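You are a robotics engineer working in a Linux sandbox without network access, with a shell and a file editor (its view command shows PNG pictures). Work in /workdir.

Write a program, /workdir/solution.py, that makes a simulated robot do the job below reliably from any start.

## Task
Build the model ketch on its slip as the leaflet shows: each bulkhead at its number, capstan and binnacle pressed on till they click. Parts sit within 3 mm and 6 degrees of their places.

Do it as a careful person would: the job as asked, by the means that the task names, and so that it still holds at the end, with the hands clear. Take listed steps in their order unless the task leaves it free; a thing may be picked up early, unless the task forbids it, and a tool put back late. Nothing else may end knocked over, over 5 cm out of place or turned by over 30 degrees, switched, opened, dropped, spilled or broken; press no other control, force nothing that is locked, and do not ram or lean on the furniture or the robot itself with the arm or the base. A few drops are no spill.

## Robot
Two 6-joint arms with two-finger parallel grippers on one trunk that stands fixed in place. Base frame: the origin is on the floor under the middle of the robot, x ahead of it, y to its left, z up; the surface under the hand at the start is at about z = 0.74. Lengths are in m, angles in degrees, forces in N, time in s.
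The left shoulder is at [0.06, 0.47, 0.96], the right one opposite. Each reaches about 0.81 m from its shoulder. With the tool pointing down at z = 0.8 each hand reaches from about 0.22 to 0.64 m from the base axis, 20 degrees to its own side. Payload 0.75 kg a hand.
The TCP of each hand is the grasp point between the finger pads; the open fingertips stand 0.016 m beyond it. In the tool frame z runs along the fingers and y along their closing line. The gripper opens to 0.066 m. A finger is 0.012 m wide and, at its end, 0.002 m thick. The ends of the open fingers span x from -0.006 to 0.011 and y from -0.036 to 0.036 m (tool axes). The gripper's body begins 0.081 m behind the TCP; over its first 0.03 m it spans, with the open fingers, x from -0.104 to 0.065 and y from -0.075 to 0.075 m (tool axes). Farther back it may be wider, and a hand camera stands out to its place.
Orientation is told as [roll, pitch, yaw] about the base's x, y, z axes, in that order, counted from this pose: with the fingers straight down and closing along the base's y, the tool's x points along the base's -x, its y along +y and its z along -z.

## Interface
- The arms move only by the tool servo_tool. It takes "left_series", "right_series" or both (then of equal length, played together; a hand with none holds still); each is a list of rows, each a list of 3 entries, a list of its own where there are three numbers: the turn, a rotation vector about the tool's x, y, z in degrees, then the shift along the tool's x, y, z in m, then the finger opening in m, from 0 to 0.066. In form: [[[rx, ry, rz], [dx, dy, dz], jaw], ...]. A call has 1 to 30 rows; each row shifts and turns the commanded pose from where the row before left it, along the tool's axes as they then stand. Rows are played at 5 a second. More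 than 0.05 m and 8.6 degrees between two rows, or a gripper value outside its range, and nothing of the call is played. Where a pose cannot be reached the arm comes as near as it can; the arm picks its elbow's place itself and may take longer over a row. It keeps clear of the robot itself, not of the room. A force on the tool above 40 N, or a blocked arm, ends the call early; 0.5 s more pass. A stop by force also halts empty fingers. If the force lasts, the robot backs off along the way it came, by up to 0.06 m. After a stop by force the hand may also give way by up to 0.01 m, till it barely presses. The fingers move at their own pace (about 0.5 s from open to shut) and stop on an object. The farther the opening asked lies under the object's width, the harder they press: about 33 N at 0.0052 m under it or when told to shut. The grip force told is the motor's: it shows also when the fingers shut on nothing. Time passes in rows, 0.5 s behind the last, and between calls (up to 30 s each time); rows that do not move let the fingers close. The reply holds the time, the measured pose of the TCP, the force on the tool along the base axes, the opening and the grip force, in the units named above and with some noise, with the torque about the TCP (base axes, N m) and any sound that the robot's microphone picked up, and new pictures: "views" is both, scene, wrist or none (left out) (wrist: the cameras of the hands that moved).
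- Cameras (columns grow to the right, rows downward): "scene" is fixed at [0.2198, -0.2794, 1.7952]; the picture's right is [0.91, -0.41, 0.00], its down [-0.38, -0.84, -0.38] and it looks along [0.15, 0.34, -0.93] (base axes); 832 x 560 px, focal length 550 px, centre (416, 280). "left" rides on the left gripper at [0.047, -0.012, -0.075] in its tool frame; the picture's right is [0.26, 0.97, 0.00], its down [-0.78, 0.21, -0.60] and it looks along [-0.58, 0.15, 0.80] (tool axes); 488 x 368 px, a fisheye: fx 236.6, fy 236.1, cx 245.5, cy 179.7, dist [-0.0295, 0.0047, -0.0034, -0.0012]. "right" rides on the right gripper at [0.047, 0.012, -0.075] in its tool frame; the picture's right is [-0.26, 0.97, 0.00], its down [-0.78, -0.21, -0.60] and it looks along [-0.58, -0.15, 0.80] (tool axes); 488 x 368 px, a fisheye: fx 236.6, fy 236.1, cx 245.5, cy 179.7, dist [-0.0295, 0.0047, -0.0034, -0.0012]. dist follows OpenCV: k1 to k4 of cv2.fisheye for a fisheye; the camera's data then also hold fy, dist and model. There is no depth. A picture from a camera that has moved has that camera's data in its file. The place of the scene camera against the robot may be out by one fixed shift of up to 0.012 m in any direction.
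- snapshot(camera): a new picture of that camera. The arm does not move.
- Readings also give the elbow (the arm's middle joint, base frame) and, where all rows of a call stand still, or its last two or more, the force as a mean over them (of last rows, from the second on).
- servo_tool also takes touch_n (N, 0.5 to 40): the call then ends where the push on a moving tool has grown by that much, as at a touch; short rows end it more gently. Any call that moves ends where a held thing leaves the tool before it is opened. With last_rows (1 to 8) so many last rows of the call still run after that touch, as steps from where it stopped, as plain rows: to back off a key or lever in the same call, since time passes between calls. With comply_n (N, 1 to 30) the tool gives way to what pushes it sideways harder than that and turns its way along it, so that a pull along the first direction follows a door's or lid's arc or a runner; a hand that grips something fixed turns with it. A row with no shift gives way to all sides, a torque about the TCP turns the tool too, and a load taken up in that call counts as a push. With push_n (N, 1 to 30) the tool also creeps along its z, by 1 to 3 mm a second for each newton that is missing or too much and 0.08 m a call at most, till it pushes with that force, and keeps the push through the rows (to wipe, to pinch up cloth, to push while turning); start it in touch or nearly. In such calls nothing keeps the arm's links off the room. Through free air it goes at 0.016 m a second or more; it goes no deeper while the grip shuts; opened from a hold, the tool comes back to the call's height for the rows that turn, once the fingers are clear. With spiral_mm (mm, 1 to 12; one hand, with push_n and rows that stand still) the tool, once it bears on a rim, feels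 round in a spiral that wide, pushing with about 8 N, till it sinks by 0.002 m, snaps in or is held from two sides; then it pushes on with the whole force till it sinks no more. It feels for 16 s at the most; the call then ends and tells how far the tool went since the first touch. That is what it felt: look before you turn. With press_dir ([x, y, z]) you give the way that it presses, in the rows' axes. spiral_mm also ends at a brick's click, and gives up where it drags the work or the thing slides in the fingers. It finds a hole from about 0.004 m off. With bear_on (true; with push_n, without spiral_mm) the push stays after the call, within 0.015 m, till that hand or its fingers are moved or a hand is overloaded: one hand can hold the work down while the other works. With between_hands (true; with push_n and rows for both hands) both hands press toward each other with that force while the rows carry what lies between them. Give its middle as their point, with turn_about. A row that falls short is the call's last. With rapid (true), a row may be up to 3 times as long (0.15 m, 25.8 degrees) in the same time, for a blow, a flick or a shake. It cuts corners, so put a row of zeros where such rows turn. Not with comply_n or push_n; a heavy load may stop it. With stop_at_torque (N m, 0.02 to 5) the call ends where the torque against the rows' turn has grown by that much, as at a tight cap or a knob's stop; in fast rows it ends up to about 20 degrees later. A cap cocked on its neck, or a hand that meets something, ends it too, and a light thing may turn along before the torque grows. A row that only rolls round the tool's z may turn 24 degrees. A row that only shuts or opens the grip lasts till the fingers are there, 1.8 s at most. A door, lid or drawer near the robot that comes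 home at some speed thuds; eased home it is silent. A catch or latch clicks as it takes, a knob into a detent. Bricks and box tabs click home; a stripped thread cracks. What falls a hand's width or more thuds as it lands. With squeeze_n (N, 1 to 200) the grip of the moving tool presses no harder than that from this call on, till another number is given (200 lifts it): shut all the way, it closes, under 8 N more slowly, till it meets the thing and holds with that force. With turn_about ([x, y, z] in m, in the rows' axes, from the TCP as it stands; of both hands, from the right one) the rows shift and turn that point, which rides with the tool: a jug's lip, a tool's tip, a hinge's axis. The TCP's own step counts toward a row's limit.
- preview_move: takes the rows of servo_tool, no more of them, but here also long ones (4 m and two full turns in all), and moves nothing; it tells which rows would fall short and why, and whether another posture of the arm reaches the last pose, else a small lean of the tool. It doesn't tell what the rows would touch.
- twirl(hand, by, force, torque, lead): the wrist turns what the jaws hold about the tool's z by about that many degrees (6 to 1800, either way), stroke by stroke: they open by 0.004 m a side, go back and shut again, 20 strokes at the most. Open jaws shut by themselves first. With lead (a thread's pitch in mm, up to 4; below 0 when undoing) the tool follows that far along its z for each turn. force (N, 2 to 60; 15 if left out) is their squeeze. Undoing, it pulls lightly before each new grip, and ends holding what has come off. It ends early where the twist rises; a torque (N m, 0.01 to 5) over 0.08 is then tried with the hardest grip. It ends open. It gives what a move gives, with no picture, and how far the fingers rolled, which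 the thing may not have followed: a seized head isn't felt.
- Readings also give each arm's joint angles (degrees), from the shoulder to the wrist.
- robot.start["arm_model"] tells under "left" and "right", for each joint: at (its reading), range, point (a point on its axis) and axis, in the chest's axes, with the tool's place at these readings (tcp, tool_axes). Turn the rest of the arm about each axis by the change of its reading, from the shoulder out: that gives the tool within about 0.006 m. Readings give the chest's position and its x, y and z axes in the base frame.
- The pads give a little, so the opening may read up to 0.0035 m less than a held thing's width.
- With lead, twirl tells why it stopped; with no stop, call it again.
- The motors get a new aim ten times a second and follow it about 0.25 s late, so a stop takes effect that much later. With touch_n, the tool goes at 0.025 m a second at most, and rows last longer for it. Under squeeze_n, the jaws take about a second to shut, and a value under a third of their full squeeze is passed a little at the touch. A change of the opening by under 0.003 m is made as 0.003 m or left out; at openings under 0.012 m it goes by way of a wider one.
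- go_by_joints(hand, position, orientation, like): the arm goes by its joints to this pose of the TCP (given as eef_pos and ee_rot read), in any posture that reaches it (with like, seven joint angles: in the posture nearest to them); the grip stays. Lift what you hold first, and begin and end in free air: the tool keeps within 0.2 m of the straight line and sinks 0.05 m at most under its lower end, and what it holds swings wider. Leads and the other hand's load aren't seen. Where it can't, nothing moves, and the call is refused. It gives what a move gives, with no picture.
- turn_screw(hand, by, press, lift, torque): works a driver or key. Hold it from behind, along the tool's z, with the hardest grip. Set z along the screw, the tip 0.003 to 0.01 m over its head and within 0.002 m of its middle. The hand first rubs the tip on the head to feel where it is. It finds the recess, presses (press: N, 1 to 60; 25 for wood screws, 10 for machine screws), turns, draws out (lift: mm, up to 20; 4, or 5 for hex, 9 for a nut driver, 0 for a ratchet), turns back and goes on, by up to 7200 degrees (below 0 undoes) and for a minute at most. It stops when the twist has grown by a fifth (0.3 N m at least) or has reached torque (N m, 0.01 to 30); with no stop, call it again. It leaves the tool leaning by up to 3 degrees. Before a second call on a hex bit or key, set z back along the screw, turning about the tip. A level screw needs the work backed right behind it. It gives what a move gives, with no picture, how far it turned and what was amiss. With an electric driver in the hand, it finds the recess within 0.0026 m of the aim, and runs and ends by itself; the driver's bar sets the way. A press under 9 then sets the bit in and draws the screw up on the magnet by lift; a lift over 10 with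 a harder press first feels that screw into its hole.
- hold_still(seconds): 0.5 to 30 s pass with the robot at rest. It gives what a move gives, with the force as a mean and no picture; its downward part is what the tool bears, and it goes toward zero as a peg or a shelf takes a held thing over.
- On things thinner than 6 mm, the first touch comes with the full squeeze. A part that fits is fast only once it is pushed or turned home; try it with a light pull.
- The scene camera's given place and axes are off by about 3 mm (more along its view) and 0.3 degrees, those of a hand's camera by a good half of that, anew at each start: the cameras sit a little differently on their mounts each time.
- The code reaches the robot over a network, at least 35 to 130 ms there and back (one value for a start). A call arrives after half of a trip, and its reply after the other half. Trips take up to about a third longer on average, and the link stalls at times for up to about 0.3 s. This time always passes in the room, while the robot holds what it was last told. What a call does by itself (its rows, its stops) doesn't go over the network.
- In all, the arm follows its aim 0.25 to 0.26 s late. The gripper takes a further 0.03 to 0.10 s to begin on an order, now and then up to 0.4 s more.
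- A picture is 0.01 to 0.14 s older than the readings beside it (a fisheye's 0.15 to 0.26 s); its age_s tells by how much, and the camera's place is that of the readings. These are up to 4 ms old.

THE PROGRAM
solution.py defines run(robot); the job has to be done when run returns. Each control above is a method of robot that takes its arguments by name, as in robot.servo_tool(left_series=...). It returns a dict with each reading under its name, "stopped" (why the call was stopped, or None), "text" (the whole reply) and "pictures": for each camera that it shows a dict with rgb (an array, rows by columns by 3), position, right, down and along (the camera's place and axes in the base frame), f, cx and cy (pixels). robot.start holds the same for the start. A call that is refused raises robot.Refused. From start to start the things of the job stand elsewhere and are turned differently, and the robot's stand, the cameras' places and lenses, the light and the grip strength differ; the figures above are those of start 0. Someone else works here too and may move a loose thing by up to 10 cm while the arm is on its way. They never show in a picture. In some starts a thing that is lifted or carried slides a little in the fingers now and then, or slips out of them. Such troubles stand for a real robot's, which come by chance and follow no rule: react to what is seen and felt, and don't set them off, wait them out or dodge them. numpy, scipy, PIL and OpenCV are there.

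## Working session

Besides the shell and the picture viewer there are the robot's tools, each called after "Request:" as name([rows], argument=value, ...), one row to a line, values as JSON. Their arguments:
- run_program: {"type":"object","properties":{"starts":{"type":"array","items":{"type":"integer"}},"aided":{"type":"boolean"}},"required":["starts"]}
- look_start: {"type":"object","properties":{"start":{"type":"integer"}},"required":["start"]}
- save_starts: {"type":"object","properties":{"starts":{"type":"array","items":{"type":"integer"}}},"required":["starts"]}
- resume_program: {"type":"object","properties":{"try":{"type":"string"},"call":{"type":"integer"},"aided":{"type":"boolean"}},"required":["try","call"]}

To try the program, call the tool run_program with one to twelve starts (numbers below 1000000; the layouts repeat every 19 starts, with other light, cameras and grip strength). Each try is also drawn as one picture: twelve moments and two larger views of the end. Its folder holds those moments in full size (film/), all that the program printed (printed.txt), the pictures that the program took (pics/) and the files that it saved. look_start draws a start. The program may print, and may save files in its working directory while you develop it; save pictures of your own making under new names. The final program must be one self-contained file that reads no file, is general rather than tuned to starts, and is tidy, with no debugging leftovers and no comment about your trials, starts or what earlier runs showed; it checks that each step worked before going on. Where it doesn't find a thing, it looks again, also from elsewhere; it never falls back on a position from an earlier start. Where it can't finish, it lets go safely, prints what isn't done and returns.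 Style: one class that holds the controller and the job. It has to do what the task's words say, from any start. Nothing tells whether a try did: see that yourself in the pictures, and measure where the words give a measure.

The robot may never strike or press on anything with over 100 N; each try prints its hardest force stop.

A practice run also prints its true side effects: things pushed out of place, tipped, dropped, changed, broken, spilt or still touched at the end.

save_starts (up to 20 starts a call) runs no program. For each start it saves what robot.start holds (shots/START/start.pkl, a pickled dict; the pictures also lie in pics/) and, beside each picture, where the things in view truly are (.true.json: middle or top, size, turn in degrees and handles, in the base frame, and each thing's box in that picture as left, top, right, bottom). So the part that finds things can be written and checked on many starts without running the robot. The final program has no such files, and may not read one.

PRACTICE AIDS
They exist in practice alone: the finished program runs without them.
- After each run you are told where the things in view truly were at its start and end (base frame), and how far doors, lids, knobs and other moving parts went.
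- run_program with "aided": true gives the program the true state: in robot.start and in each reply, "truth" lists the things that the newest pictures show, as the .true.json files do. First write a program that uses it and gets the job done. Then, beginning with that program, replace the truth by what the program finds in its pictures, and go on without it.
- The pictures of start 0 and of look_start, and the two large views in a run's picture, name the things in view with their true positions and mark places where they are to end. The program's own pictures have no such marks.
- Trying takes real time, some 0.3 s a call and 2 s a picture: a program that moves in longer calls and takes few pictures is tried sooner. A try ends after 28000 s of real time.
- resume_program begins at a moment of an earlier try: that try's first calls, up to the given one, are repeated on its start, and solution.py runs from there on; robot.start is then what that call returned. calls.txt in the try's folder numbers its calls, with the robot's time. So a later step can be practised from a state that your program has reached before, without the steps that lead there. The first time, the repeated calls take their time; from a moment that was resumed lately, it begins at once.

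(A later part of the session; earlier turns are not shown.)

```bash
cd /workdir && cat src/job.py
```

```text
    # ------------------------------------------------------------ taking and releasing

    def take(self, arm, thing, turned, k):
        """Grip a thing that stands still."""
        thing.local = thing.local @ thing.turns[turned]
        grip, width = thing.grasps.poses[0, k], thing.grasps.widths[k]
        arm.jaw = WIDEST
        self.travel(arm, shifted(self.place(thing) @ grip, Z * 0.05))
        self.confirm(arm, thing)
        goal = self.place(thing) @ grip
        arm.jaw = min(width + 0.014, WIDEST)
        self.glide(arm, shifted(goal, Z * 0.04), shifted(goal, Z * 0.016), pace=0.008)
        if not self.lower(arm, arm, goal, 0, 7 * MM, 4 * MM, 0.7) and self.height(arm, goal) > 2.5 * MM:
            thing.lost = True
            raise RuntimeError(f'the fingers landed on something by the {thing.name}')
        self.ease(arm)
        thing.touched = True
        self.set_jaw(arm, 0.0)
        if not -4.5 * MM < arm.width - width < 2.5 * MM:
            thing.lost = True
            raise RuntimeError(f'the fingers missed the {thing.name}')

    def confirm(self, arm, thing):
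        """Look whether a thing is still where it was."""
        root, view = self.root(thing), self.snap(arm.camera)
        self.observe(view, *[self.board] * (root.host is not None))
        for shift, angle in ((1.5 * MM, 0.7 * DEG), (8 * MM, 5 * DEG)):
            self.loosen(root, (shift, shift, 0), (0, 0, angle))
            if self.shows(view, thing) is not False:
                return
        (thing if root is thing or self.shows(view, root) else root).lost = True
        raise RuntimeError(f'the {thing.name} is not where it was')

    def lift(self, arm, part):
        self.hang(part, arm, 1.2 * MM, 1.5 * DEG)
        arm.held, here, self.clicked = part, self.place(arm), False
        self.glide(arm, *[shifted(here, Z * height) for height in (0.004, 0.01, 0.018, 0.028, 0.07)], pace=0.014)

    def let_go(self, arm, parent):
        self.ease(arm)
        part, arm.held = arm.held, None
        self.hang(part, parent, 2 * MM, 3 * DEG)
        self.withdraw(arm)

    def withdraw(self, arm):
        """Open the fingers and draw them back the freest way."""
        if arm.jaw == 0:
            self.set_jaw(arm, min(arm.width + 0.014, WIDEST))
        here, obstacles = self.place(arm), self.obstacles()
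        ways = [unit(Z * share - here[:3, 2] * (1 - share)) for share in (0.5, 0, 1)]
        way = max(ways, key=lambda way: sum(clearance(hand_bodies(shifted(here, way * s), arm.width), obstacles, 0.012)
                                            for s in (0.008, 0.016, 0.03, 0.05)))
        self.glide(arm, *[shifted(here, way * s) for s in (0.006, 0.016, 0.05)], pace=0.014)

    def put_down(self, arm, part, goal):
        self.travel(arm, shifted(self.tool_for(arm, part, goal), Z * 0.04))
        self.glide(arm, shifted(self.tool_for(arm, part, goal), Z * 0.012))
        self.lower(arm, part, goal, -8 * MM, 6 * MM)
        self.let_go(arm, None)
        part.lost = True

    def drag(self, base, goal):
        """Slide a base over the bench."""
        arm, turned, k = self.plan_drag(base, goal)
        self.take(arm, base, turned, k)
        grip = inverse(self.place(base)) @ self.place(arm)
        try:
            self.glide(arm, goal @ grip, pace=0.008)
        finally:
            moved = self.place(arm) @ inverse(grip)
            self.put(base, None, flat_pose(*moved[:2, 3], TABLE, yaw_of(moved)), (6 * MM, 6 * MM, 0.4 * MM),
                     (0.1 * DEG, 0.1 * DEG, 4 * DEG))
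        self.withdraw(arm)
        self.set_jaw(arm, WIDEST)
        self.confirm(arm, base)

    # ------------------------------------------------------------ fitting a part

    def watch(self, arm, part, tool):
        """Have the other hand's camera look at a held part and at its seat, from another side than the last time."""
        point = self.seat(part)[:3, 3] + Z * (part.entry + 0.015)
        helper, things = self.other(arm), [self.things[part.host], part]
        avoid = hand_bodies(shifted(tool, Z * part.entry / 2), WIDEST)
        for sights, ranges in ((part.sights, (0.13, 0.18, 0.25)), ((), (0.13, 0.18, 0.25, 0.32, 0.4))):
            q = self.viewpoint(helper, point, things, sights, ranges, avoid, tool[:3, 1])
            if q is not None:
                helper.jaw = WIDEST
                self.travel(helper, q)
                part.sights = [self.sight(helper.camera, point)]
                return

    def see_hull(self, *cameras):
        """Take pictures and measure the hull in them; the slip may have been pushed."""
        views, hull = [self.snap(camera) for camera in cameras], [self.slip] + [self.deck] * (self.deck.parent is self.slip)
        for shift, angle in ((MM, 0.5 * DEG), (8 * MM, 4 * DEG)):
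            self.loosen(self.slip, (shift, shift, 0), (0, 0, angle))
            if any([any(self.observe(view, *hull).values()) for view in views]):
                return views
        self.slip.lost = True
        raise RuntimeError('the slip is not where it was')

    def inspect(self, arm, part):
        """Measure a held part, which may have slid in the fingers, against its seat."""
        views = self.see_hull(self.other(arm).camera, arm.camera)
        self.loosen(part, (1.2 * MM, 0.2 * MM, 1.2 * MM), (0.4 * DEG, 2.5 * DEG, 0.4 * DEG), Z * 0.01)
        fits = [self.measure(view, part) for view in views]
        if any(fit.good for fit in fits) and all(fit.good or fit.count < 20 for fit in fits):
            return
        tool = self.place(arm)
        fit = any_slide(views, part, tool, part.local, self.shapes(part))
        self.put(part, arm, inverse(tool) @ fit.pose if fit.share > 0.45 else part.local, 1.5 * MM, 2.5 * DEG)
        if fit.share <= 0.45 or not any([self.measure(view, part).good for view in views]):
            raise RuntimeError(f'the {part.name} does not show in the hand')

    def fit(self, arm, part, turned):
        """Put a held part into its seat and release it."""
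        tool = self.tool_for(arm, part, self.seat(part) @ turned)
        self.travel(arm, shifted(tool, Z * (part.entry + 0.036)))
        self.watch(arm, part, tool)
        for attempt in range(5):
            self.inspect(arm, part)
            goal = shifted(self.seat(part) @ turned, aim_off(part.tries))
            error = difference(self.place(part), goal)
            if np.linalg.norm(error[:2]) < 1.3 * MM and np.linalg.norm(error[3:]) < 1.5 * DEG and error[2] < part.entry + 7 * MM:
                if self.feel_in(arm, part, goal):
                    break
                part.tries += 1
                self.glide(arm, shifted(self.place(arm), Z * (part.entry + 0.012 - self.height(part, goal))))
            elif self.plan_fit(arm, part) is None:
                return
            elif attempt < 4:
                self.close_in(arm, part, goal, part.entry + 3.5 * MM)
        else:
            raise RuntimeError(f'the {part.name} did not go in')
        self.lower(arm, part, goal, 6 * MM, 10 * MM, 8 * MM, 0)
        self.push_home(arm, part, goal)
        self.let_go(arm, self.things[part.host])
        self.check_seat(part, turned, self.other(arm).camera, arm.camera)

    def feel_in(self, arm, part, goal):
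        """Lower a part until its seat has caught it; where it lands on a rim, rub it round lightly."""
        self.lower(arm, part, goal, part.caught + 0.012, 5.5 * MM, 5 * MM)
        for radius in (2.5 * MM, 4 * MM, None):
            if self.lower(arm, part, goal, part.caught, 5.5 * MM, 2.5 * MM):
                return True
            if radius:
                self.play(arm, [shifted(arm.aim, (x, y, 0)) for x, y in circle(0, 0, radius, 8)] + [arm.aim])
        return False

    def push_home(self, arm, part, goal):
        """Push a held part down to the goal; one that has to click is pushed until it does."""
        while self.lag(arm) < (0.034 if part.clicks else 0.009) and self.height(part, goal) > -6 * MM:
            if part.clicks and self.clicked:
                break
            self.step_down(arm, part, goal, 4 * MM, 0)
        part.clicked = self.clicked

    def check_seat(self, part, turned, *cameras):
        """Measure a released part; it may have sunk home or stayed as it was."""
        host, released, views = self.things[part.host], part.local, self.see_hull(*cameras)
        rise = max(released[2, 3] - part.seat[2, 3], 0) / 2
        guesses = ((shifted(part.seat @ turned, Z * rise), (0.6 * MM, 0.6 * MM, rise + 1.5 * MM), DEG), (released, 5 * MM, 8 * DEG))
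        for local, shift, angle in guesses:
            self.put(part, host, local, shift, angle)
            if any([self.measure(view, part).good for view in views]):
                return
        part.lost = True

    def misfit(self, part):
        """The step from a part's seat to the part."""
        steps = [difference(self.place(part), self.seat(part) @ turned) for turned in part.turns]
        step = min(steps, key=lambda step: np.linalg.norm(step[3:]))
        return step * (1, 1, 1, 1, 1, len(part.turns) <= 2)

    def seated(self, part):
        step = self.misfit(part)
        return np.linalg.norm(step[:3]) < 2.2 * MM and np.linalg.norm(step[3:]) < 4 * DEG and part.clicked >= part.clicks

    # ------------------------------------------------------------ the job

    def make_room(self, part):
        """Draw the rack and the slip within reach for a part and for those that follow it."""
        ahead = self.parts[next(k for k, other in enumerate(self.parts) if other is part):]
        if part.parent is self.rack and not np.isfinite(self.best_turns(self.pick_options(part))).any():
            stand = self.plan_stand(self.rack, [self.pick_needs(other) for other in ahead if other.parent is self.rack])
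            if stand is not None:
                self.drag(self.rack, stand)
        group = [other for other in ahead if other.name[:4] == 'bulk' or part.name[:4] != 'bulk']
        stand = self.plan_stand(self.slip, [self.seat_needs(other) for other in group if not other.lost])
        if stand is not None:
            self.drag(self.slip, stand)

    def fetch(self, part):
        """Take a part, if possible in a way that lets it be fitted."""
        if len(part.turns) > 2 and abs(self.place(part)[2, 2]) < 0.95:
            axes = self.place(part)
            part.local = part.local @ flat_pose(0, 0, 0, np.arctan2(axes[2, 1], axes[2, 0]))
        plan, cost = self.plan_carry(part)
        if cost > 3 or part.name in ('bulkhead 1', 'deck'):
            self.make_room(part)
            plan, cost = self.plan_carry(part)
        if cost > 4.5:
            here = self.pick_options(part)
            index, _ = cheapest(here.reach + 0.2 * part.grasps.costs, here.tightness)
            if index and self.plan_relay(here.arms[index[0]], part, part.grasps.poses[0, index[2]], part.grasps.widths[index[2]]) is not None:
                plan = here.arms[index[0]], *index[1:]
        if plan is None:
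            raise RuntimeError(f'no way to take the {part.name}')
        self.take(plan[0], part, *plan[1:])
        self.lift(plan[0], part)

    def advance(self, part):
        """Do the next thing that brings a part to its seat."""
        lost = [thing for thing in (self.slip, self.rack, part) if thing.lost]
        arm = next((arm for arm in self.arms.values() if arm.held is part), None)
        if lost:
            self.find(lost[0])
        elif arm is None:
            self.fetch(part)
        elif (turned := self.plan_fit(arm, part)) is not None:
            self.fit(arm, part, turned)
        elif (goal := self.plan_relay(arm, part, inverse(part.local), arm.width)) is not None:
            self.put_down(arm, part, goal)
        else:
            raise RuntimeError(f'the {part.name} cannot be fitted as it is held')

    def recover(self):
        """After a step that failed: note what was dropped, and bring empty hands clear."""
        for arm in self.arms.values():
            if arm.held and arm.width < 2 * MM:
                self.hang(arm.held, None, 0.05, 30 * DEG)
                arm.held.known, arm.held.lost, arm.held = False, True, None
            self.ease(arm)
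            if not arm.held and clearance(self.bodies(arm), self.obstacles(), 0.015) < 0.015:
                self.withdraw(arm)

    def mount(self, part):
        """Bring a part to its seat, whatever goes wrong on the way; tells whether it is there."""
        for _ in range(14):
            try:
                self.advance(part)
            except (RuntimeError, self.robot.Refused) as trouble:
                print(f'{part.name}: {trouble}')
                self.recover()
            if not part.lost and not hasattr(part.parent, 'shoulder') and self.seated(part):
                return True
        return False
```

```bash
cd /workdir && cat src/arm.py src/move.py
```

```text
# ---------------------------------------------------------------- arms
# Six joints, counted as on the right arm. Lengths of the hand's parts are in mm, h running back from the TCP.

JOINT_AXES = (Z, Y, Y, Z, Y, Z)
LINKS = np.array([(0, 0, 0), (0.05955, 0, 0.3), (0, 0, 0.3), (0, 0, 0), (0, 0, 0), (0, 0, 0.1997)])
JOINT_LOW, JOINT_HIGH = np.array([(-120, -50, 27, -150, 14, -168), (120, 68, 150, 150, 120, 168)]) * DEG
REST = np.array([0, -32, 120, 0, 85, 0]) * DEG
WIDEST = 0.066
FINGERTIP = 17 * MM
FINGERS_DOWN = np.diag([-1.0, 1.0, -1.0])


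def arm_frames(shoulder, q):
    """A point on each joint's axis, the axes, and the poses of the forearm and the tool."""
    place, axes, links = shoulder, np.eye(3), []
    for angle, axis, link in zip(q, JOINT_AXES, LINKS):
        axes = axes @ turn(axis * angle)
        links.append(pose(place, axes))
        place = place + axes @ link
    return Record(points=np.array([T[:3, 3] for T in links]), forearm=links[3], tool=pose(place, axes),
                  axes=np.array([T[:3, :3] @ axis for T, axis in zip(links, JOINT_AXES)]))


def solve_joints(shoulder, tools):
    """The joint angles for poses of the tool, elbow up; the arm is stretched toward a pose that is too far."""
    x, y, z = np.moveaxis(tools[..., :3, 3] - tools[..., :3, :3] @ LINKS[5] - shoulder, -1, 0)
    upper, fore, crook = np.linalg.norm(LINKS[1]), LINKS[2, 2], np.arctan2(LINKS[1, 0], LINKS[1, 2])
    span = np.clip(np.sqrt(x * x + y * y + z * z), 0.05, upper + fore - 1e-6)
    waist = np.arctan2(y, x)
    lean = np.arctan2(np.hypot(x, y), z) - crook - np.arccos((upper ** 2 + span ** 2 - fore ** 2) / (2 * upper * span))
    elbow = crook + np.arccos((span ** 2 - upper ** 2 - fore ** 2) / (2 * upper * fore))
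    a, b, c = np.moveaxis(tools[..., :3, :3], (-2, -1), (0, 1))
    a, b = np.cos(waist) * a + np.sin(waist) * b, np.cos(waist) * b - np.sin(waist) * a
    a, c = np.cos(lean + elbow) * a - np.sin(lean + elbow) * c, np.cos(lean + elbow) * c + np.sin(lean + elbow) * a
    return np.stack([waist, lean, elbow, np.arctan2(b[2], a[2]), np.arccos(np.clip(c[2], -1, 1)),
                     np.arctan2(c[1], -c[0])], -1)


def joint_room(q):
    """How far the joints are from the ends of their working range."""
    return np.minimum(q - JOINT_LOW, JOINT_HIGH - q).min(-1)


def sweep(shoulder, q0, q1):
    """Roughly how far the hand's parts travel between two postures."""
    step = np.abs(q1 - q0)
    tools = [arm_frames(shoulder, q).tool[:3, 3] for q in (q0, (q0 + q1) / 2, q1)]
    return np.linalg.norm(np.diff(tools, axis=0), axis=1).sum() + 0.15 * np.linalg.norm(step)


def joint_leads(q):
    """How far the motors' aim has to lie beyond the joints for them to move down and up their range."""
    heavy = np.sin(max(q[1], 0))
    return (np.array([-0.12, -1.7 - 1.7 * heavy, -0.7, -0.15, -0.15, -0.15]) * DEG,
            np.array([0.15, -0.05 - 0.4 * heavy, -0.05, 0.15, 0.15, 0.15]) * DEG)


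def read_pose(place, angles):
    return pose(place, Rotation.from_euler('xyz', angles, degrees=True).as_matrix() @ FINGERS_DOWN)


def hand_blocks(opening):
    """Convex blocks that cover the fingers and the gripper's body, in the tool's frame."""
    def hull(*sections):
        return np.array([(x, y, -h) for h, xs, ys in sections for x in xs for y in ys], float)

    finger = [hull((-17.5, (-4, 7), (0, 2.5)), (0, (-10, 10), (0, 9.5)), (30, (-24, 15), (3, 25)), (46, (-29, 17), (5, 30))),
              hull((31, (10, 17), (4, 30)), (39, (10, 27), (4, 30)), (50, (10, 27), (4, 30)), (57, (10, 22), (4, 30))),
              hull((46, (-29, 22), (5, 31)), (76, (-21, 21), (5, 31)))]
    fingers = [(points + Y * opening / 2 / MM) * (1, side, 1) for points in finger for side in (-1, 1)]
    body = [hull((near, xs, (-half, half)), (far, xs, (-half, half))) for near, far, xs, half in (
        (71, 100, (-37, 25), 75), (68, 100, (25, 66), 36), (100, 135, (-37, 25), 37), (83, 130, (-104, -35), 25),
        (135, 230, (-35, 35), 35))]
    return fingers + body


JOINT_OFFSETS = np.array([1.2, 1.0, 1.0, 3.0, 2.0, 3.0]) * DEG
JOINT_WOBBLE = np.array([0.06, 0.08, 0.1, 0.2, 0.2, 0.2]) * DEG
MODEL_ERROR = np.r_[np.full(3, 0.12 * MM), np.full(3, 0.08 * DEG)]


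@lru_cache(maxsize=64)
def hand_screen(opening, own):
    """What a hand hides from its own camera, or from another."""
    blocks = hand_blocks(opening)[:7] if own else hand_blocks(opening)
    margin = 1.5 if own else 3.0
    corners = margin * np.array([(x, y, z) for x in (-1, 1) for y in (-1, 1) for z in (-1, 1)])
    return join(*[screen((points[:, None] + corners).reshape(-1, 3)) for points in blocks])


def hand_solids():
    blocks = [block(points) for points in hand_blocks(0)]
    return solid(blocks[0:6:2]), solid(blocks[1:6:2]), solid(blocks[6:], 8 * MM), solid(FOREARM.blocks, 12 * MM)


FOREARM = box(-36, 36, -36, 36, -330, 30)
HAND = hand_solids()
STAND = solid(join(box(-230, 185, -610, 610, 700, 850), *[box(-60, 165, y - 105, y + 105, 850, 890) for y in (-470, 470)]).blocks, 12 * MM)
UNSEEN = solid(box(150, 1000, -800, 800, 700, 950).blocks, 0.05)


def hand_bodies(tool, opening):
    """The fingers and the gripper's body as (solid, pose)."""
    side = tool[:3, 1] * opening / 2
    return [(HAND[0], shifted(tool, -side)), (HAND[1], shifted(tool, side)), (HAND[2], tool)]

    # ------------------------------------------------------------ moving
    # The joints have friction, so each trails the motors' aim by a lead that depends on the way it last moved.

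    def other(self, arm):
        return self.arms['left' if arm.name == 'right' else 'right']

    def play(self, arm, aims, rest=1, stride=0.045, **options):
        """Lead the motors' aim through these poses, then let the arm come to rest."""
        rows, jaw = [], float(np.clip(arm.jaw, 0, WIDEST))
        for aim in aims:
            step = difference(aim, arm.aim)
            count = int(max(np.linalg.norm(step[:3]) / stride, np.linalg.norm(step[3:]) / (8 * DEG))) + 1
            for _ in range(count):
                shift, angle = (step / count).reshape(2, 3) @ arm.aim[:3, :3]
                rows.append([(angle / DEG).tolist(), shift.tolist(), jaw])
                arm.aim = nudged(arm.aim, step / count)
        rows += [[[0, 0, 0], [0, 0, 0], jaw]] * rest
        for first in range(0, len(rows), 30):
            self.read(self.robot.servo_tool(**{arm.name + '_series': rows[first:first + 30]}, **options))
            if self.reply['stopped'] or 'out of reach' in self.reply['text']:
                arm.aim, arm.synced = arm_frames(arm.shoulder, arm.q).tool, False
                raise RuntimeError(f"the {arm.name} arm stopped short: {self.reply['stopped'] or 'out of reach'}")

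    def sync(self, arm):
        """Rows are steps from the motors' aim, which a move by joints makes known."""
        if not arm.synced:
            arm.aim, arm.synced = arm_frames(arm.shoulder, arm.q + joint_leads(arm.q)[0] / 2).tool, True
            angles = Rotation.from_matrix(arm.aim[:3, :3] @ FINGERS_DOWN).as_euler('xyz', degrees=True)
            self.read(self.robot.go_by_joints(hand=arm.name, position=arm.aim[:3, 3].tolist(), orientation=angles.tolist(),
                                              like=list(self.reply[arm.name + '_joint angles'])))

    def follow(self, arm, path, **options):
        """Move through true joint angles, with the leads that the joints need."""
        here, lead, aims = self.joints(arm), solve_joints(arm.shoulder, arm.aim) - arm.q, []
        for q in path:
            lead, here = np.clip(lead + 8 * (q - here), *joint_leads(q)), q
            aims.append(arm_frames(arm.shoulder, q - arm.errors.sum(0) + lead).tool)
        self.play(arm, aims, **options)

    def glide(self, arm, *goals, pace=0.012, **options):
        """Move the tool along straight lines, by pace in each row."""
        here, path = self.place(arm), []
        for goal in goals:
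            step = difference(goal, here)
            count = int((np.linalg.norm(step[:3]) + 0.15 * np.linalg.norm(step[3:])) / pace) + 1
            path += [nudged(here, step * k / count) for k in range(1, count + 1)] + [goal]
            here = goal
        self.follow(arm, solve_joints(arm.shoulder, np.array(path)), **options)

    def set_jaw(self, arm, opening, **options):
        if opening != arm.jaw:
            arm.jaw = opening
            self.play(arm, [], rest=2, **options)

    def bodies(self, arm, q=None, opening=None):
        """The hand, the forearm and what the hand holds, as (solid, pose)."""
        frames = arm_frames(arm.shoulder, self.joints(arm) if q is None else q)
        held = [(arm.held.solid, frames.tool @ arm.held.local)] if arm.held else []
        return hand_bodies(frames.tool, arm.width if opening is None else opening) + [(HAND[3], frames.forearm)] + held

    def obstacles(self, *but):
        """The room and the things that no hand holds."""
        held = [arm.held for arm in self.arms.values()]
        fixed = [STAND] + [UNSEEN] * (not self.board.known)
        return [(thing.solid, self.place(thing)) for thing in self.known(*but, *held)] + [(body, np.eye(4)) for body in fixed]

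    def raised(self, arm, q, shift):
        """The posture with the tool shifted, and drawn in as far as it takes to stay within reach."""
        tool = shifted(arm_frames(arm.shoulder, q).tool, shift)
        inward = -np.array([np.cos(q[0]), np.sin(q[0]), 0])
        postures = solve_joints(arm.shoulder, np.array([shifted(tool, inward * k * 0.02) for k in range(8)]))
        return np.clip(postures[np.argmax(joint_room(postures) > 0)], JOINT_LOW, JOINT_HIGH)

    def find_route(self, arm, end, obstacles, margin=0.022):
        """Postures to pass on the way to the end, with straight moves of the joints between them."""
        start = self.joints(arm)
        tight = [(q, clearance(self.bodies(arm, q), obstacles, margin)) for q in (start, end)]
        tight = [(q, gap) for q, gap in tight if gap < margin]

        def free(q):
            need = min([margin] + [gap - 2 * MM + 0.2 * sweep(arm.shoulder, q, near) for near, gap in tight])
            return clearance(self.bodies(arm, q), obstacles, margin, need) >= need

        def ways_out(q):
            back = -arm_frames(arm.shoulder, q).tool[:3, 2]
            shifts = [Z * 0.04, Z * 0.09, Z * 0.16, Z * 0.24, back * 0.07, back * 0.14, back * 0.1 + Z * 0.1]
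            return [self.raised(arm, q, shift) for shift in shifts]

        @lru_cache(maxsize=None)
        def length(a, b):
            return sweep(arm.shoulder, stops[a], stops[b])

        @lru_cache(maxsize=None)
        def passable(a, b):
            shares = np.linspace(1, 0, int(length(a, b) / 0.02) + 2, endpoint=False)
            return all(free(stops[a] + share * (stops[b] - stops[a])) for k in (0, 2, 1, 3) for share in shares[k::4])

        folded = [np.r_[q[0], REST[1:5], q[5]] for q in (start, end)]
        stops = [start, *ways_out(start), folded[0], folded[1], *ways_out(end), end]
        last, half = len(stops) - 1, len(stops) // 2
        routes = [sorted({0, a, b, last}) for a in range(half) for b in range(half, last + 1)]
        for route in sorted(routes, key=lambda route: sum(map(length, route, route[1:])) + 0.03 * len(route)):
            if all(map(passable, route, route[1:])):
                return [stops[k] for k in route[1:]]
        return None

    def travel(self, arm, goal):
        """Bring the arm to a posture, or its tool to a pose, keeping clear of everything."""
        self.sync(arm)
        end, other = goal if goal.ndim == 1 else solve_joints(arm.shoulder, goal), self.other(arm)
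        route = None
        if clearance(self.bodies(arm, end), self.bodies(other), 0.03) >= 0.03:
            route = self.find_route(arm, end, self.obstacles() + self.bodies(other))
        if route is None and not self.resting(other) and goal is not REST:
            self.rest(other)
            route = self.find_route(arm, end, self.obstacles() + self.bodies(other))
        if route is None:
            raise RuntimeError(f'no free way for the {arm.name} arm')
        here, path = self.joints(arm), []
        for q in route:
            count = int(max(sweep(arm.shoulder, here, q) / 0.045, np.linalg.norm(q - here) / (7 * DEG))) + 2
            path += list(np.linspace(here, q, count + 1)[1:]) + [q]
            here = q
        self.follow(arm, path)

    def resting(self, arm):
        return np.abs(self.joints(arm) - REST).max() < 8 * DEG

    def rest(self, arm):
        if not self.resting(arm):
            self.travel(arm, REST)

    # ------------------------------------------------------------ fine moves
    # They come in from above and from one side, so that no joint has to turn back through its friction.

    def tool_for(self, arm, node, goal):
        """The pose of the tool that brings the node, which is the arm or rides on it, to the goal."""
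        return goal if node is arm else goal @ inverse(node.local)

    def drifts(self, arm):
        """The outward direction, and how far the wrist goes that way for its descent when only the shoulder, or only
        the elbow, bends."""
        q = self.joints(arm)
        points, outward = arm_frames(arm.shoulder, q).points, np.array([np.cos(q[0]), np.sin(q[0]), 0])
        return outward, *[(points[4] - point)[2] / ((points[4] - point) @ outward) for point in points[1:3]]

    def close_in(self, arm, node, goal, height, angle=0.6 * DEG):
        """Bring the node to the given height over the goal."""
        tool = self.tool_for(arm, node, goal)
        outward, shoulder, elbow = self.drifts(arm)
        slope = -outward * (max((shoulder + elbow) / 2, -0.3) if shoulder > 0.03 else 0.3) - 0.3 * np.cross(Z, outward)
        self.glide(arm, shifted(tool, Z * (height + 0.034) + slope * 0.027), shifted(tool, Z * (height + 0.02) + slope * 0.014))
        for _ in range(3):
            error = difference(tool, self.place(arm))[3:]
            if np.linalg.norm(error) < angle:
                break
            self.play(arm, [nudged(arm.aim, np.r_[0, 0, 0, error])])
        while self.height(node, goal) > height + 0.4 * MM:
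            left = self.height(node, goal) - height
            step = min(left, 3.5 * MM if left > 7 * MM else 2.5 * MM)
            self.step_down(arm, node, shifted(goal, slope * max(left - step - 4 * MM, 0)), step)
            if self.lag(arm) > 7 * MM:
                raise RuntimeError(f'the {arm.name} hand met something on its way down')

    def height(self, node, goal):
        return self.place(node)[2, 3] - goal[2, 3]

    @staticmethod
    def lag(arm):
        """How far the arm is held back from going down; it pushes with about 1 N for each mm."""
        free = arm_frames(arm.shoulder, arm.q + np.r_[0, joint_leads(arm.q)[1][1], -0.4 * DEG, 0, 0, 0]).tool
        return free[2, 3] - arm.aim[2, 3]

    def step_down(self, arm, node, goal, step, gain=0.8):
        """One step down that also steers the node over the goal."""
        miss = gain * (goal[:3, 3] - self.place(node)[:3, 3]) * (1, 1, 0)
        outward, _, elbow = self.drifts(arm)
        miss += outward * max(min(elbow, 0) * step - miss @ outward, 0)
        self.play(arm, [shifted(arm.aim, miss - Z * step)], rest=0, stride=5 * MM)

    def lower(self, arm, node, goal, height, push, step=3 * MM, gain=0.6):
        """Go down to a height over the goal, unless the arm is held back by push; tells whether it got there."""
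        while self.height(node, goal) > height + 0.4 * MM:
            if self.lag(arm) > push:
                return False
            self.step_down(arm, node, goal, min(step, self.height(node, goal) - height + 0.4 * MM), gain)
        return True

    def ease(self, arm):
        """Stop pushing down."""
        if self.lag(arm) > 3 * MM:
            self.play(arm, [shifted(arm.aim, Z * (self.lag(arm) - 2 * MM))], rest=0, stride=8 * MM)

    # ------------------------------------------------------------ choosing where to look from

    def viewpoint(self, arm, point, things, sights=(), ranges=(0.13, 0.18, 0.25), avoid=(), along=np.zeros(3)):
        """A posture from which the arm's camera sees much of the things at the point; if it can, it looks along the
        given line and far from the earlier sights. None if there is no such posture."""
        lens, mount, other = arm.camera.lens, arm.camera.local, self.other(arm)
        azimuth, rise, reach = (v.ravel() for v in np.meshgrid(np.arange(0, 360, 20) * DEG, np.radians([18, 33, 50, 70]), ranges))
        sight = -np.c_[np.cos(azimuth) * np.cos(rise), np.sin(azimuth) * np.cos(rise), np.sin(rise)]
        ahead = unit(Z * 0.17 - mount[:3, 3])
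        own = np.array([unit(np.cross(Y, ahead)), np.cross(ahead, unit(np.cross(Y, ahead))), ahead])
        level = unit(np.cross(Z, sight))
        roll = np.arange(8)[:, None, None] * np.pi / 4
        first = np.cos(roll) * level + np.sin(roll) * np.cross(sight, level)
        tools = np.tile(np.eye(4), (8, len(sight), 1, 1))
        tools[..., :3, :3] = np.stack([first, np.cross(sight, first), np.broadcast_to(sight, first.shape)], -1) @ own
        tools[..., :3, 3] = point - sight * reach[:, None] - tools[..., :3, :3] @ mount[:3, 3]
        q = solve_joints(arm.shoulder, tools)
        cost = 0.15 * np.linalg.norm(q - self.joints(arm), axis=-1) + sum(2.5 * (sight @ s) ** 2 for s in sights)
        cost -= 2 * np.minimum(np.abs(sight @ along), 0.75) + np.minimum(np.sin(rise), 0.7)
        fresh = (sight @ np.reshape(sights, (-1, 3)).T < 0.88).all(1)
        cost = np.where((joint_room(q - arm.errors.sum(0)) > 4 * DEG) & fresh, cost, np.inf)
        obstacles = self.obstacles() + self.bodies(other) + list(avoid)
        options = []
        for k in np.argsort(cost.min(0) + np.log(reach)):
            rolls = (r for r in np.argsort(cost[:, k]) if np.isfinite(cost[r, k]))
            r = next((r for r in rolls if clearance(self.bodies(arm, q[r, k], WIDEST), obstacles, 0.03, 0.03) >= 0.03), None)
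            if r is not None:
                lens.pose = tools[r, k] @ mount
                lens.screens = [(hand_screen(WIDEST, True), tools[r, k]), *self.screens(other)]
                worth = 0.0 if things else -np.log(reach[k])
                for thing in things:
                    place = self.place(thing)
                    edges = edge_points(lens, thing.shape, place, self.shapes(thing), 6)
                    near = np.exp(-(np.linalg.norm(apply(place, edges.points) - point, axis=1) / 0.08) ** 2)
                    worth += np.log(near.sum() + 1)
                options.append((cost[r, k] - worth, r, k))
                if len(options) == 20:
                    break
        return q[min(options)[1:]] if options else None

    def sight(self, camera, point):
        return unit(point - self.place(camera)[:3, 3])

    def middle(self, thing):
        return apply(self.place(thing), thing.solid.centre)
```

```bash
cd /workdir && cat src/plan.py src/find.py
```

```text
    # ------------------------------------------------------------ choosing grasps

    @staticmethod
    def reach_costs(arm, tools, lift, fine=False):
        """How awkward poses of the tool are for the arm, there and lifted; fine work wants a well bent elbow."""
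        lifted = tools.copy()
        lifted[..., 2, 3] += lift
        q = solve_joints(arm.shoulder, np.array([tools, lifted])) - arm.errors.sum(0)
        room = joint_room(q).min(0)
        return np.where(room > 0, 2.5 * np.exp(-np.abs(room) / (10 * DEG)) + fine * np.exp(3 - q[0, ..., 2] / (15 * DEG)), np.inf)

    @staticmethod
    def gap_cost(arm, tool, width, obstacles):
        """How tight it is for the open hand to come down to a pose."""
        gap, least = 7 * MM, 1.2 * MM
        for height in (0, 0.015, 0.03, 0.045):
            gap = clearance(hand_bodies(shifted(tool, Z * height), min(width + 0.013, WIDEST)), obstacles, gap, least)
            if gap < least:
                return np.inf
        forearm = arm_frames(arm.shoulder, solve_joints(arm.shoulder, tool)).forearm
        return 1.2 * np.exp(-(gap - least) / (1.5 * MM)) if clearance([(HAND[3], forearm)], obstacles, 0.01) >= 0.01 else np.inf

    def options(self, thing, at, lift, but=(), fine=False):
        """The grasps of a thing at a pose: how awkward they are (by arm, turn and grasp) and how tight."""
        arms, tools = list(self.arms.values()), at @ thing.grasps.poses
        obstacles = self.obstacles(thing, *but) + [(thing.solid, at)]

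        @lru_cache(maxsize=None)
        def tightness(a, turned, k):
            return self.gap_cost(arms[a], tools[turned, k], thing.grasps.widths[k], obstacles)

        return Record(arms=arms, reach=np.array([self.reach_costs(arm, tools, lift, fine) for arm in arms]), tightness=tightness)

    def pick_options(self, part):
        return self.options(part, self.place(part), 0.07)

    def seat_options(self, part):
        return self.options(part, self.seat(part), part.entry + 0.04, fine=True)

    @staticmethod
    def best_turns(options):
        """For each arm and grasp, the cost of its best turn."""
        count, _, grasps = options.reach.shape
        return np.array([[cheapest(options.reach[a, :, k], lambda turned: options.tightness(a, turned, k))[1]
                          for k in range(grasps)] for a in range(count)])

    def seat(self, part):
        """Where a part belongs."""
        host = self.things[part.host]
        return (self.place(host) if host.host is None or host.parent is self.slip else self.seat(host)) @ part.seat

    def plan_carry(self, part):
        """The arm, turn and grasp that bring a part from where it is to its seat, and what that costs."""
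        here, there = self.pick_options(part), self.seat_options(part)
        index, cost = cheapest(here.reach[:, :, None] + there.reach[:, None] + part.grasps.costs,
                               lambda a, t1, t2, k: here.tightness(a, t1, k) + there.tightness(a, t2, k))
        return index and (here.arms[index[0]], index[1], index[3]), cost

    def plan_fit(self, arm, part):
        """The turn in which a held part is best fitted, or None."""
        tools, obstacles = self.seat(part) @ part.turns @ inverse(part.local), self.obstacles()
        index, _ = cheapest(self.reach_costs(arm, tools, part.entry + 0.04, True),
                            lambda turned: self.gap_cost(arm, tools[turned], arm.width, obstacles))
        return index and part.turns[index]

    def on_bench(self, points, margin):
        """Which points lie so far inside the bench's near edge."""
        return apply(inverse(self.place(self.bench)), points)[..., 0] > -0.396 + margin

    def plan_relay(self, arm, part, grip, width):
        """Where to put down a part that is held at grip, so that it can be taken again in a way that fits."""
        usable = self.best_turns(self.seat_options(part)) + part.grasps.costs
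        obstacles, table = self.obstacles(part), [(self.bench.solid, self.place(self.bench))]
        spots = [p for x in np.arange(0.22, 0.56, 0.03) for y in np.arange(-0.56, 0.57, 0.04) for p in [np.array([x, y, TABLE])]]
        spots += [apply(self.place(self.board), (x, y, MAT * MM)) for x in (-0.1, -0.05, 0, 0.05) for y in (0, 0.03, 0.06)]
        room = part.solid.radius + 0.02
        ball = solid(lathe([(room / MM, 2), (room / MM, 40)], count=8).blocks, 0.01)
        spots = [p for p in spots if self.on_bench(p, room) and clearance([(ball, pose(p))], obstacles, MM, MM) >= MM]
        spots = np.array([flat_pose(*p, yaw) for p in spots[::len(spots) // 40 + 1] for yaw in np.arange(0, 360, 30) * DEG])
        places, costs = [], []
        for stance in part.stances if len(spots) else ():
            tools = spots[0] @ stance @ part.grasps.poses
            turned, k = np.nonzero((tools[..., 2, 2] < -0.5) & (np.abs(tools[..., 2, 1]) < 0.2) & np.isfinite(usable).any(0))
            gaps = np.array([self.gap_cost(arm, tools[i, j], part.grasps.widths[j], table) for i, j in zip(turned, k)])
            if np.isfinite(gaps).any():
                again = spots[:, None] @ stance @ part.grasps.poses[turned, k]
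                onward = [self.reach_costs(a, again, 0.07) + gaps + cost[k] for a, cost in zip(self.arms.values(), usable)]
                places.append(spots @ stance)
                costs.append(self.reach_costs(arm, places[-1] @ grip, 0.07) + np.min(onward, axis=(0, 2)))
        index, _ = cheapest(np.array(costs), lambda s, k: self.gap_cost(arm, places[s][k] @ grip, width, obstacles))
        return index and places[index[0]][index[1]]

    # ------------------------------------------------------------ choosing where a base should stand

    def plan_drag(self, base, goal):
        """The arm and grasp that drag a base to the goal, or None."""
        start, riders = self.place(base), self.riders(base)
        step = difference(goal, start)
        path = np.array([nudged(start, step * share) for share in np.linspace(0, 1, 5)])
        others = self.obstacles(base, self.bench, *riders)
        gaps = [clearance([(base.solid, T)], others, 0.01) for T in path]
        if min(gaps[1:]) < min(gaps[0], 0.01) - MM:
            return None
        here = self.options(base, start, 0.05)
        there = self.options(base, goal, 0.05, riders)
        along = np.array([self.reach_costs(arm, path[:, None, None] @ base.grasps.poses, 0.05).max(0) for arm in here.arms])
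        index, _ = cheapest(along + base.grasps.costs, lambda *index: here.tightness(*index) + there.tightness(*index))
        return index and (here.arms[index[0]], *index[1:])

    def riders(self, base):
        """The things that stand on a base."""
        return [thing for thing in self.known() if thing.parent is base or getattr(thing.parent, 'parent', None) is base]

    def plan_stand(self, base, needs):
        """A better place for a base, or None. Each need is a list of ways to meet it: an arm, poses of the tool in the
        base's frame, their costs and how far they lift. The first need counts the most."""
        start = self.place(base)
        steps = np.array([(x, y, yaw) for x in np.arange(-0.27, 0.1, 0.03) for y in np.arange(-0.16, 0.17, 0.04)
                          for yaw in np.arange(-60, 61, 15) * DEG]).round(6)
        stands = np.array([nudged(start, np.r_[x, y, 0, 0, 0, yaw]) for x, y, yaw in steps])
        moved = np.linalg.norm(steps * (5, 5, 1), axis=1)
        borne = self.on_bench(stands[:, None, :3, 3] + stands[:, None, :3, 0] * [[-0.12], [0.12]], 0.03).all(1)
        stands, moved = stands[borne | (moved == 0)], moved[borne | (moved == 0)]
        costs = moved + 2.0 * (moved > 0)
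        for k, ways in enumerate(needs):
            ways = [(self.reach_costs(arm, stands[:, None] @ tools, lift, base is self.slip) + cost).min(1)
                    for arm, tools, cost, lift in ways]
            costs += np.min(ways + [np.full(len(stands), 12.0 if k else 100.0)], axis=0)
        index, _ = cheapest(costs, lambda k: 0 if moved[k] == 0 or self.plan_drag(base, stands[k]) else np.inf)
        return stands[index] if moved[index] else None

    def seat_needs(self, part):
        """The ways to reach a part's seat, for plan_stand()."""
        picks = np.minimum(self.best_turns(self.pick_options(part)), 4.0) + part.grasps.costs
        seat, ways = inverse(self.place(self.slip)) @ self.seat(part), []
        slant = part.grasps.poses[0, :, 2, 2]
        for arm, costs in zip(self.arms.values(), picks):
            order = np.array([k for k in np.argsort(costs) if slant[k] < -0.3])
            order = order[np.unique(part.grasps.poses[0, order, :3, :3].round(2), axis=0, return_index=True)[1]]
            ways.append((arm, (seat @ part.grasps.poses[:, order]).reshape(-1, 4, 4), np.tile(costs[order], len(part.turns)),
                         part.entry + 0.04))
        return ways

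    def pick_needs(self, part):
        """The ways to reach a part in the rack, for plan_stand()."""
        tools = (part.local @ part.grasps.poses).reshape(-1, 4, 4)
        return [(arm, tools, np.tile(part.grasps.costs, len(part.turns)), 0.07) for arm in self.arms.values()]

    # ------------------------------------------------------------ finding things

    def overview(self, choice=0):
        """A picture of the scene camera with the arms swung out of its way; a later choice swings them elsewhere."""
        points = grid_points(np.arange(0.22, 0.65, 0.03), np.arange(-0.55, 0.6, 0.03), [TABLE])
        postures = [REST + np.r_[waist, 0, 0, 0, 0, 0] * DEG for waist in (0, -30, -60, -90)]
        eye = Record(pose=self.place(self.scene), screens=[])
        for arm in self.arms.values():
            free = [in_sight(eye, points, self.screens(arm, q)).mean() + 0.04 * q[0] for q in postures]
            q = postures[np.argsort(free)[-1 - choice]]
            if not arm.held and np.abs(self.joints(arm) - q).max() > 8 * DEG:
                self.travel(arm, q)
        view = self.snap(self.scene)
        self.set_screens(view)
        return view

    def look(self, point, things=(), sights=(), ranges=(0.15, 0.2), arms=None):
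        """A picture of a place from the nearest free hand that can take one."""
        for arm in arms or sorted(self.arms.values(), key=lambda arm: np.linalg.norm(arm.shoulder - point)):
            q = None if arm.held else self.viewpoint(arm, point, things, sights, ranges)
            if q is not None:
                arm.jaw = WIDEST
                self.travel(arm, q)
                view = self.snap(arm.camera)
                view.sight = self.sight(arm.camera, point)
                self.set_screens(view)
                self.observe(view, *self.landmarks(point))
                return view
        raise RuntimeError('no camera has a place to look from')

    def landmarks(self, point):
        """The bases near a point, the nearest first."""
        bases = [(np.linalg.norm(self.middle(base) - point), base) for base in (self.slip, self.rack, self.board) if not base.lost]
        return [base for distance, base in sorted(bases, key=lambda pair: pair[0]) if distance < 0.33]

    def search_views(self, thing):
        """Pictures in which to search for a thing, from more and more places."""
        places = [self.middle(thing)] * thing.known
        yield self.overview()
        if self.arms['left'].calibrated:
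            for point in places + [np.array([0.4, y, TABLE]) for y in (-0.4, -0.15, 0.15, 0.4)]:
                yield self.look(np.r_[point[:2], TABLE + 0.03], ranges=(0.26, 0.32))
        yield self.overview(1)

    def find(self, thing, views=()):
        """Search for a thing until it is measured again, first in the pictures at hand."""
        locate = self.locate_bench if thing is self.bench else self.locate_part if thing.host else self.locate_base
        thing.refuted = []
        for view in chain(views, self.search_views(thing)):
            if locate(view, thing):
                return
        raise RuntimeError(f'the {thing.name} is nowhere to be seen')

    def locate_bench(self, view, bench):
        """The bench stands square in front of the robot."""
        spread = play_of((0.025, 0.07, 0), Z * 0.5 * DEG)
        fits = [seek_shape(view, bench.shape, flat_pose(x, 0.05, TABLE, 0), spread) for x in np.arange(0.55, 0.81, 0.05)]
        scores = coat_scores([view], bench.coats, np.array([fit.pose for fit in fits]))
        fit = fits[np.argmax(scores + [fit.merit for fit in fits])]
        if fit.share > 0.3:
            self.put(bench, None, fit.pose, (0.015, 0.015, 0.3 * MM), (0.05 * DEG, 0.05 * DEG, DEG))
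            self.measure(view, bench, 0.3)
        return not bench.lost

    def bench_points(self, view, height):
        """Points at a height over that part of the bench where the view can show loose things."""
        points = grid_points(np.arange(0.1, 0.85, 0.004), np.arange(-0.65, 0.7, 0.004), [TABLE + height])
        x, y, _ = apply(inverse(self.place(self.bench)), points).T
        near = np.linalg.norm(points - view.pose[:3, 3], axis=1) < (0.45 if view.fisheye else 2)
        return points[(-0.4 < x) & (x < np.where(np.abs(y) < 0.27, -0.05, 0.08)) & (np.abs(y) < 0.595) & near]

    def key_spots(self, views, thing, key, points, count):
        taken = [apply(self.place(other), c.corners) for other in self.known(thing, self.bench) if not other.lost
                 for c in other.coats if alike(c.colour, key.colour)]
        return spots(views, key, points, taken, count) if len(points) else []

    def level_pose(self, view, thing, height):
        """Where one picture shows a big thing that stands level at a height over the bench, or None."""
        seeds = [np.array(poses_at(point, key, [np.eye(3)], 36)) for key in thing.coats if key.key
                 for point in self.key_spots([view], thing, key, self.bench_points(view, height + key.centre[2]),
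                                             90 if key.size > 0.1 else 6)]
        if not seeds:
            return None
        poses = np.array([poses[coat_scores([view], thing.coats, poses).argmax()] for poses in seeds])
        poses, _ = climb([view], thing, poses, play_of((0.012, 0.012, 0), Z * 4 * DEG), len(poses))
        poses = poses[distinct(thing, poses, 0.02, 8 * DEG)[:6]]
        poses = poses if thing.twin is None else np.r_[poses, poses[:3] @ thing.twin]
        others = self.shapes(self.root(thing), *self.riders(self.root(thing)))
        fits = [seek_shape(view, thing.shape, T, play_of((0.012, 0.012, 2 * MM), Z * 2.5 * DEG), others, 2) for T in poses]
        scores = coat_scores([view], thing.coats, np.array([fit.pose for fit in fits]))
        best = np.argmax(scores + [fit.merit for fit in fits])
        return fits[best].pose if fits[best].share > 0.45 and scores[best] > 0.4 else None

    def locate_base(self, view, base):
        """A slip that is hidden under its deck is found by the deck. A rack keeps its way round."""
        guide = self.deck if self.deck.parent is base else base
        offset = inverse(self.place(base)) @ self.place(guide)
        T = self.level_pose(view, guide, offset[2, 3])
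        if T is None:
            return False
        T = T @ inverse(offset)
        yaw = yaw_of(T) + np.pi * (base is self.rack and T[:3, 0] @ base.local[:3, 0] < 0)
        self.put(base, None, flat_pose(*T[:2, 3], TABLE, yaw), (0.015, 0.015, 0.3 * MM), (0.1 * DEG, 0.1 * DEG, 2 * DEG))
        self.observe(view, guide)
        return not self.arms['left'].calibrated or self.verify(guide)

    def guess_usual(self, view, part):
        """Suppose a part to be in its store, in its seat or lying level, if the picture suggests it."""
        base = self.things[part.store[0]] if part.store else None
        others = [other.local[:3, 3] for other in self.known(part) if other.parent is base and not other.lost]
        places = [(base, pose(place)) for place in np.multiply(part.store[1] if base else (), MM)
                  if not any(np.linalg.norm(place - other) < 0.01 for other in others)]
        host = self.things[part.host]
        places += [(host, part.seat)] * (self.slip is self.root(host) and part.touched)
        if places:
            scores = coat_scores([view], part.coats, np.array([self.place(parent) @ local for parent, local in places]))
            if scores.max() > 0.15:
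                self.put(part, *places[scores.argmax()], (0.6 * MM, 1.5 * MM, 0.5 * MM + 4 * MM * part.touched), DEG)
                return True
        T = self.level_pose(view, part, MAT * MM) if part is self.deck else None
        if T is not None:
            self.put(part, None, T, (0.01, 0.01, 3 * MM), 1.5 * DEG)
            self.measure(view, part)
        return T is not None

    def verify(self, thing):
        """Measure a thing from two sides; it counts as lost unless it shows."""
        sights, seen = [], []
        for _ in range(2):
            view = self.look(self.middle(thing), [thing], sights)
            sights.append(view.sight)
            seen.append(self.shows(view, thing))
        thing.lost = seen.count(True) <= seen.count(False)
        return not thing.lost

    def shows(self, view, thing):
        """Whether a picture shows a thing's edges and colours where it is supposed to be (None: out of sight)."""
        seen = self.observe(view, thing)[thing.name]
        return seen and bool(thing.host is None or coat_scores([view], thing.coats, self.place(thing)[None])[0] > 0.15)

    def likely_places(self, view, part):
        """Where a picture suggests that a part lies, as (score, key, pose), the likeliest first."""
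        found, others = [], self.shapes(part)
        for key in (key for key in part.coats if key.key):
            for point in self.key_spots([view], part, key, self.bench_points(view, 0.018), 10):
                poses = np.array(poses_at(point, key, part.stances[:, :3, :3], 16))
                poses, scores = climb([view], part, poses, play_of((3 * MM, 3 * MM, 0), Z * 10 * DEG), 4)
                around = project(view, point + grid_points(*[np.linspace(-1, 1, 12) * (key.size + 0.025)] * 2, [0]))
                clutter = np.max([sample(colour_map(view, colour), around) for colour in (key.colour, 'yellow')], 0).mean()
                covered = not in_sight(view, np.array([[*point[:2], TABLE + 0.01]]), others)[0]
                found.append((scores[0] - 1.5 * max(clutter - (key.size / (key.size + 0.025)) ** 2 / 4, 0) - 0.3 * covered, key, poses[0]))
        return sorted(found, key=lambda entry: -entry[0])

    def locate_part(self, view, part):
        if self.guess_usual(view, part) and self.verify(part):
            return True
        for score, key, T in self.likely_places(view, part)[:3]:
            point = apply(T, key.centre)
            if score > 0.2 and not any(np.linalg.norm(point - other) < 0.015 for other in part.refuted):
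                part.refuted.append(point)
                if self.examine(view, part, key, T):
                    return True
        part.known = False
        return False

    def examine(self, first, part, key, T):
        """Look from two sides at what a first picture suggested, and fit the part there in any attitude."""
        point, views = apply(T, key.centre), []
        back = unit(first.pose[:3, 3] - point)
        around = grid_points(*[np.arange(-0.018, 0.019, 0.003)] * 2, [0])
        for heights in (np.arange(-0.018, 0.13, 0.003), np.arange(-0.018, 0.019, 0.003)):
            self.put(part, None, shifted(T, point - apply(T, key.centre)), 0.01, 10 * DEG)
            part.lost = True
            views.append(self.look(point, [part], [view.sight for view in views]))
            points = (point + around[:, None] + np.outer(heights, back / back[2])).reshape(-1, 3)
            found = self.key_spots([first, *views][-2:], part, key, points[points[:, 2] > TABLE], 1)
            if not found:
                return False
            point = found[0]
        fit = any_attitude(views, part, key, point, self.shapes(part))
        if fit.share > 0.5 and fit.score > 0.35:
            self.put(part, None, fit.pose, 2 * MM, 4 * DEG)
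            part.lost = not self.measure(views[1], part, 0.4).good
        return not part.lost

    def survey(self):
        """Find everything, and calibrate each arm by looking at the two bases nearest to it."""
        bases, views = [self.slip, self.board, self.rack], [self.overview()]
        for base in [self.bench] + bases:
            self.find(base, views)
        for part in self.parts:
            self.guess_usual(views[0], part)
        for arm in self.arms.values():
            for base in sorted(bases, key=lambda base: np.linalg.norm(self.middle(base) - arm.shoulder))[1::-1]:
                sights = []
                for _ in range(2):
                    view = self.look(self.middle(base), [base], sights, (0.2, 0.26), [arm])
                    self.observe(view, *self.riders(base))
                    sights.append(view.sight)
                    views.append(view)
            arm.calibrated = True
        for part in self.parts:
            if part.lost:
                self.find(part, views)

    @staticmethod
    def root(thing):
        """What a thing stands on in the end, short of the bench."""
        while thing.parent is not None and not hasattr(thing.parent, 'shoulder'):
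            thing = thing.parent
        return thing
```

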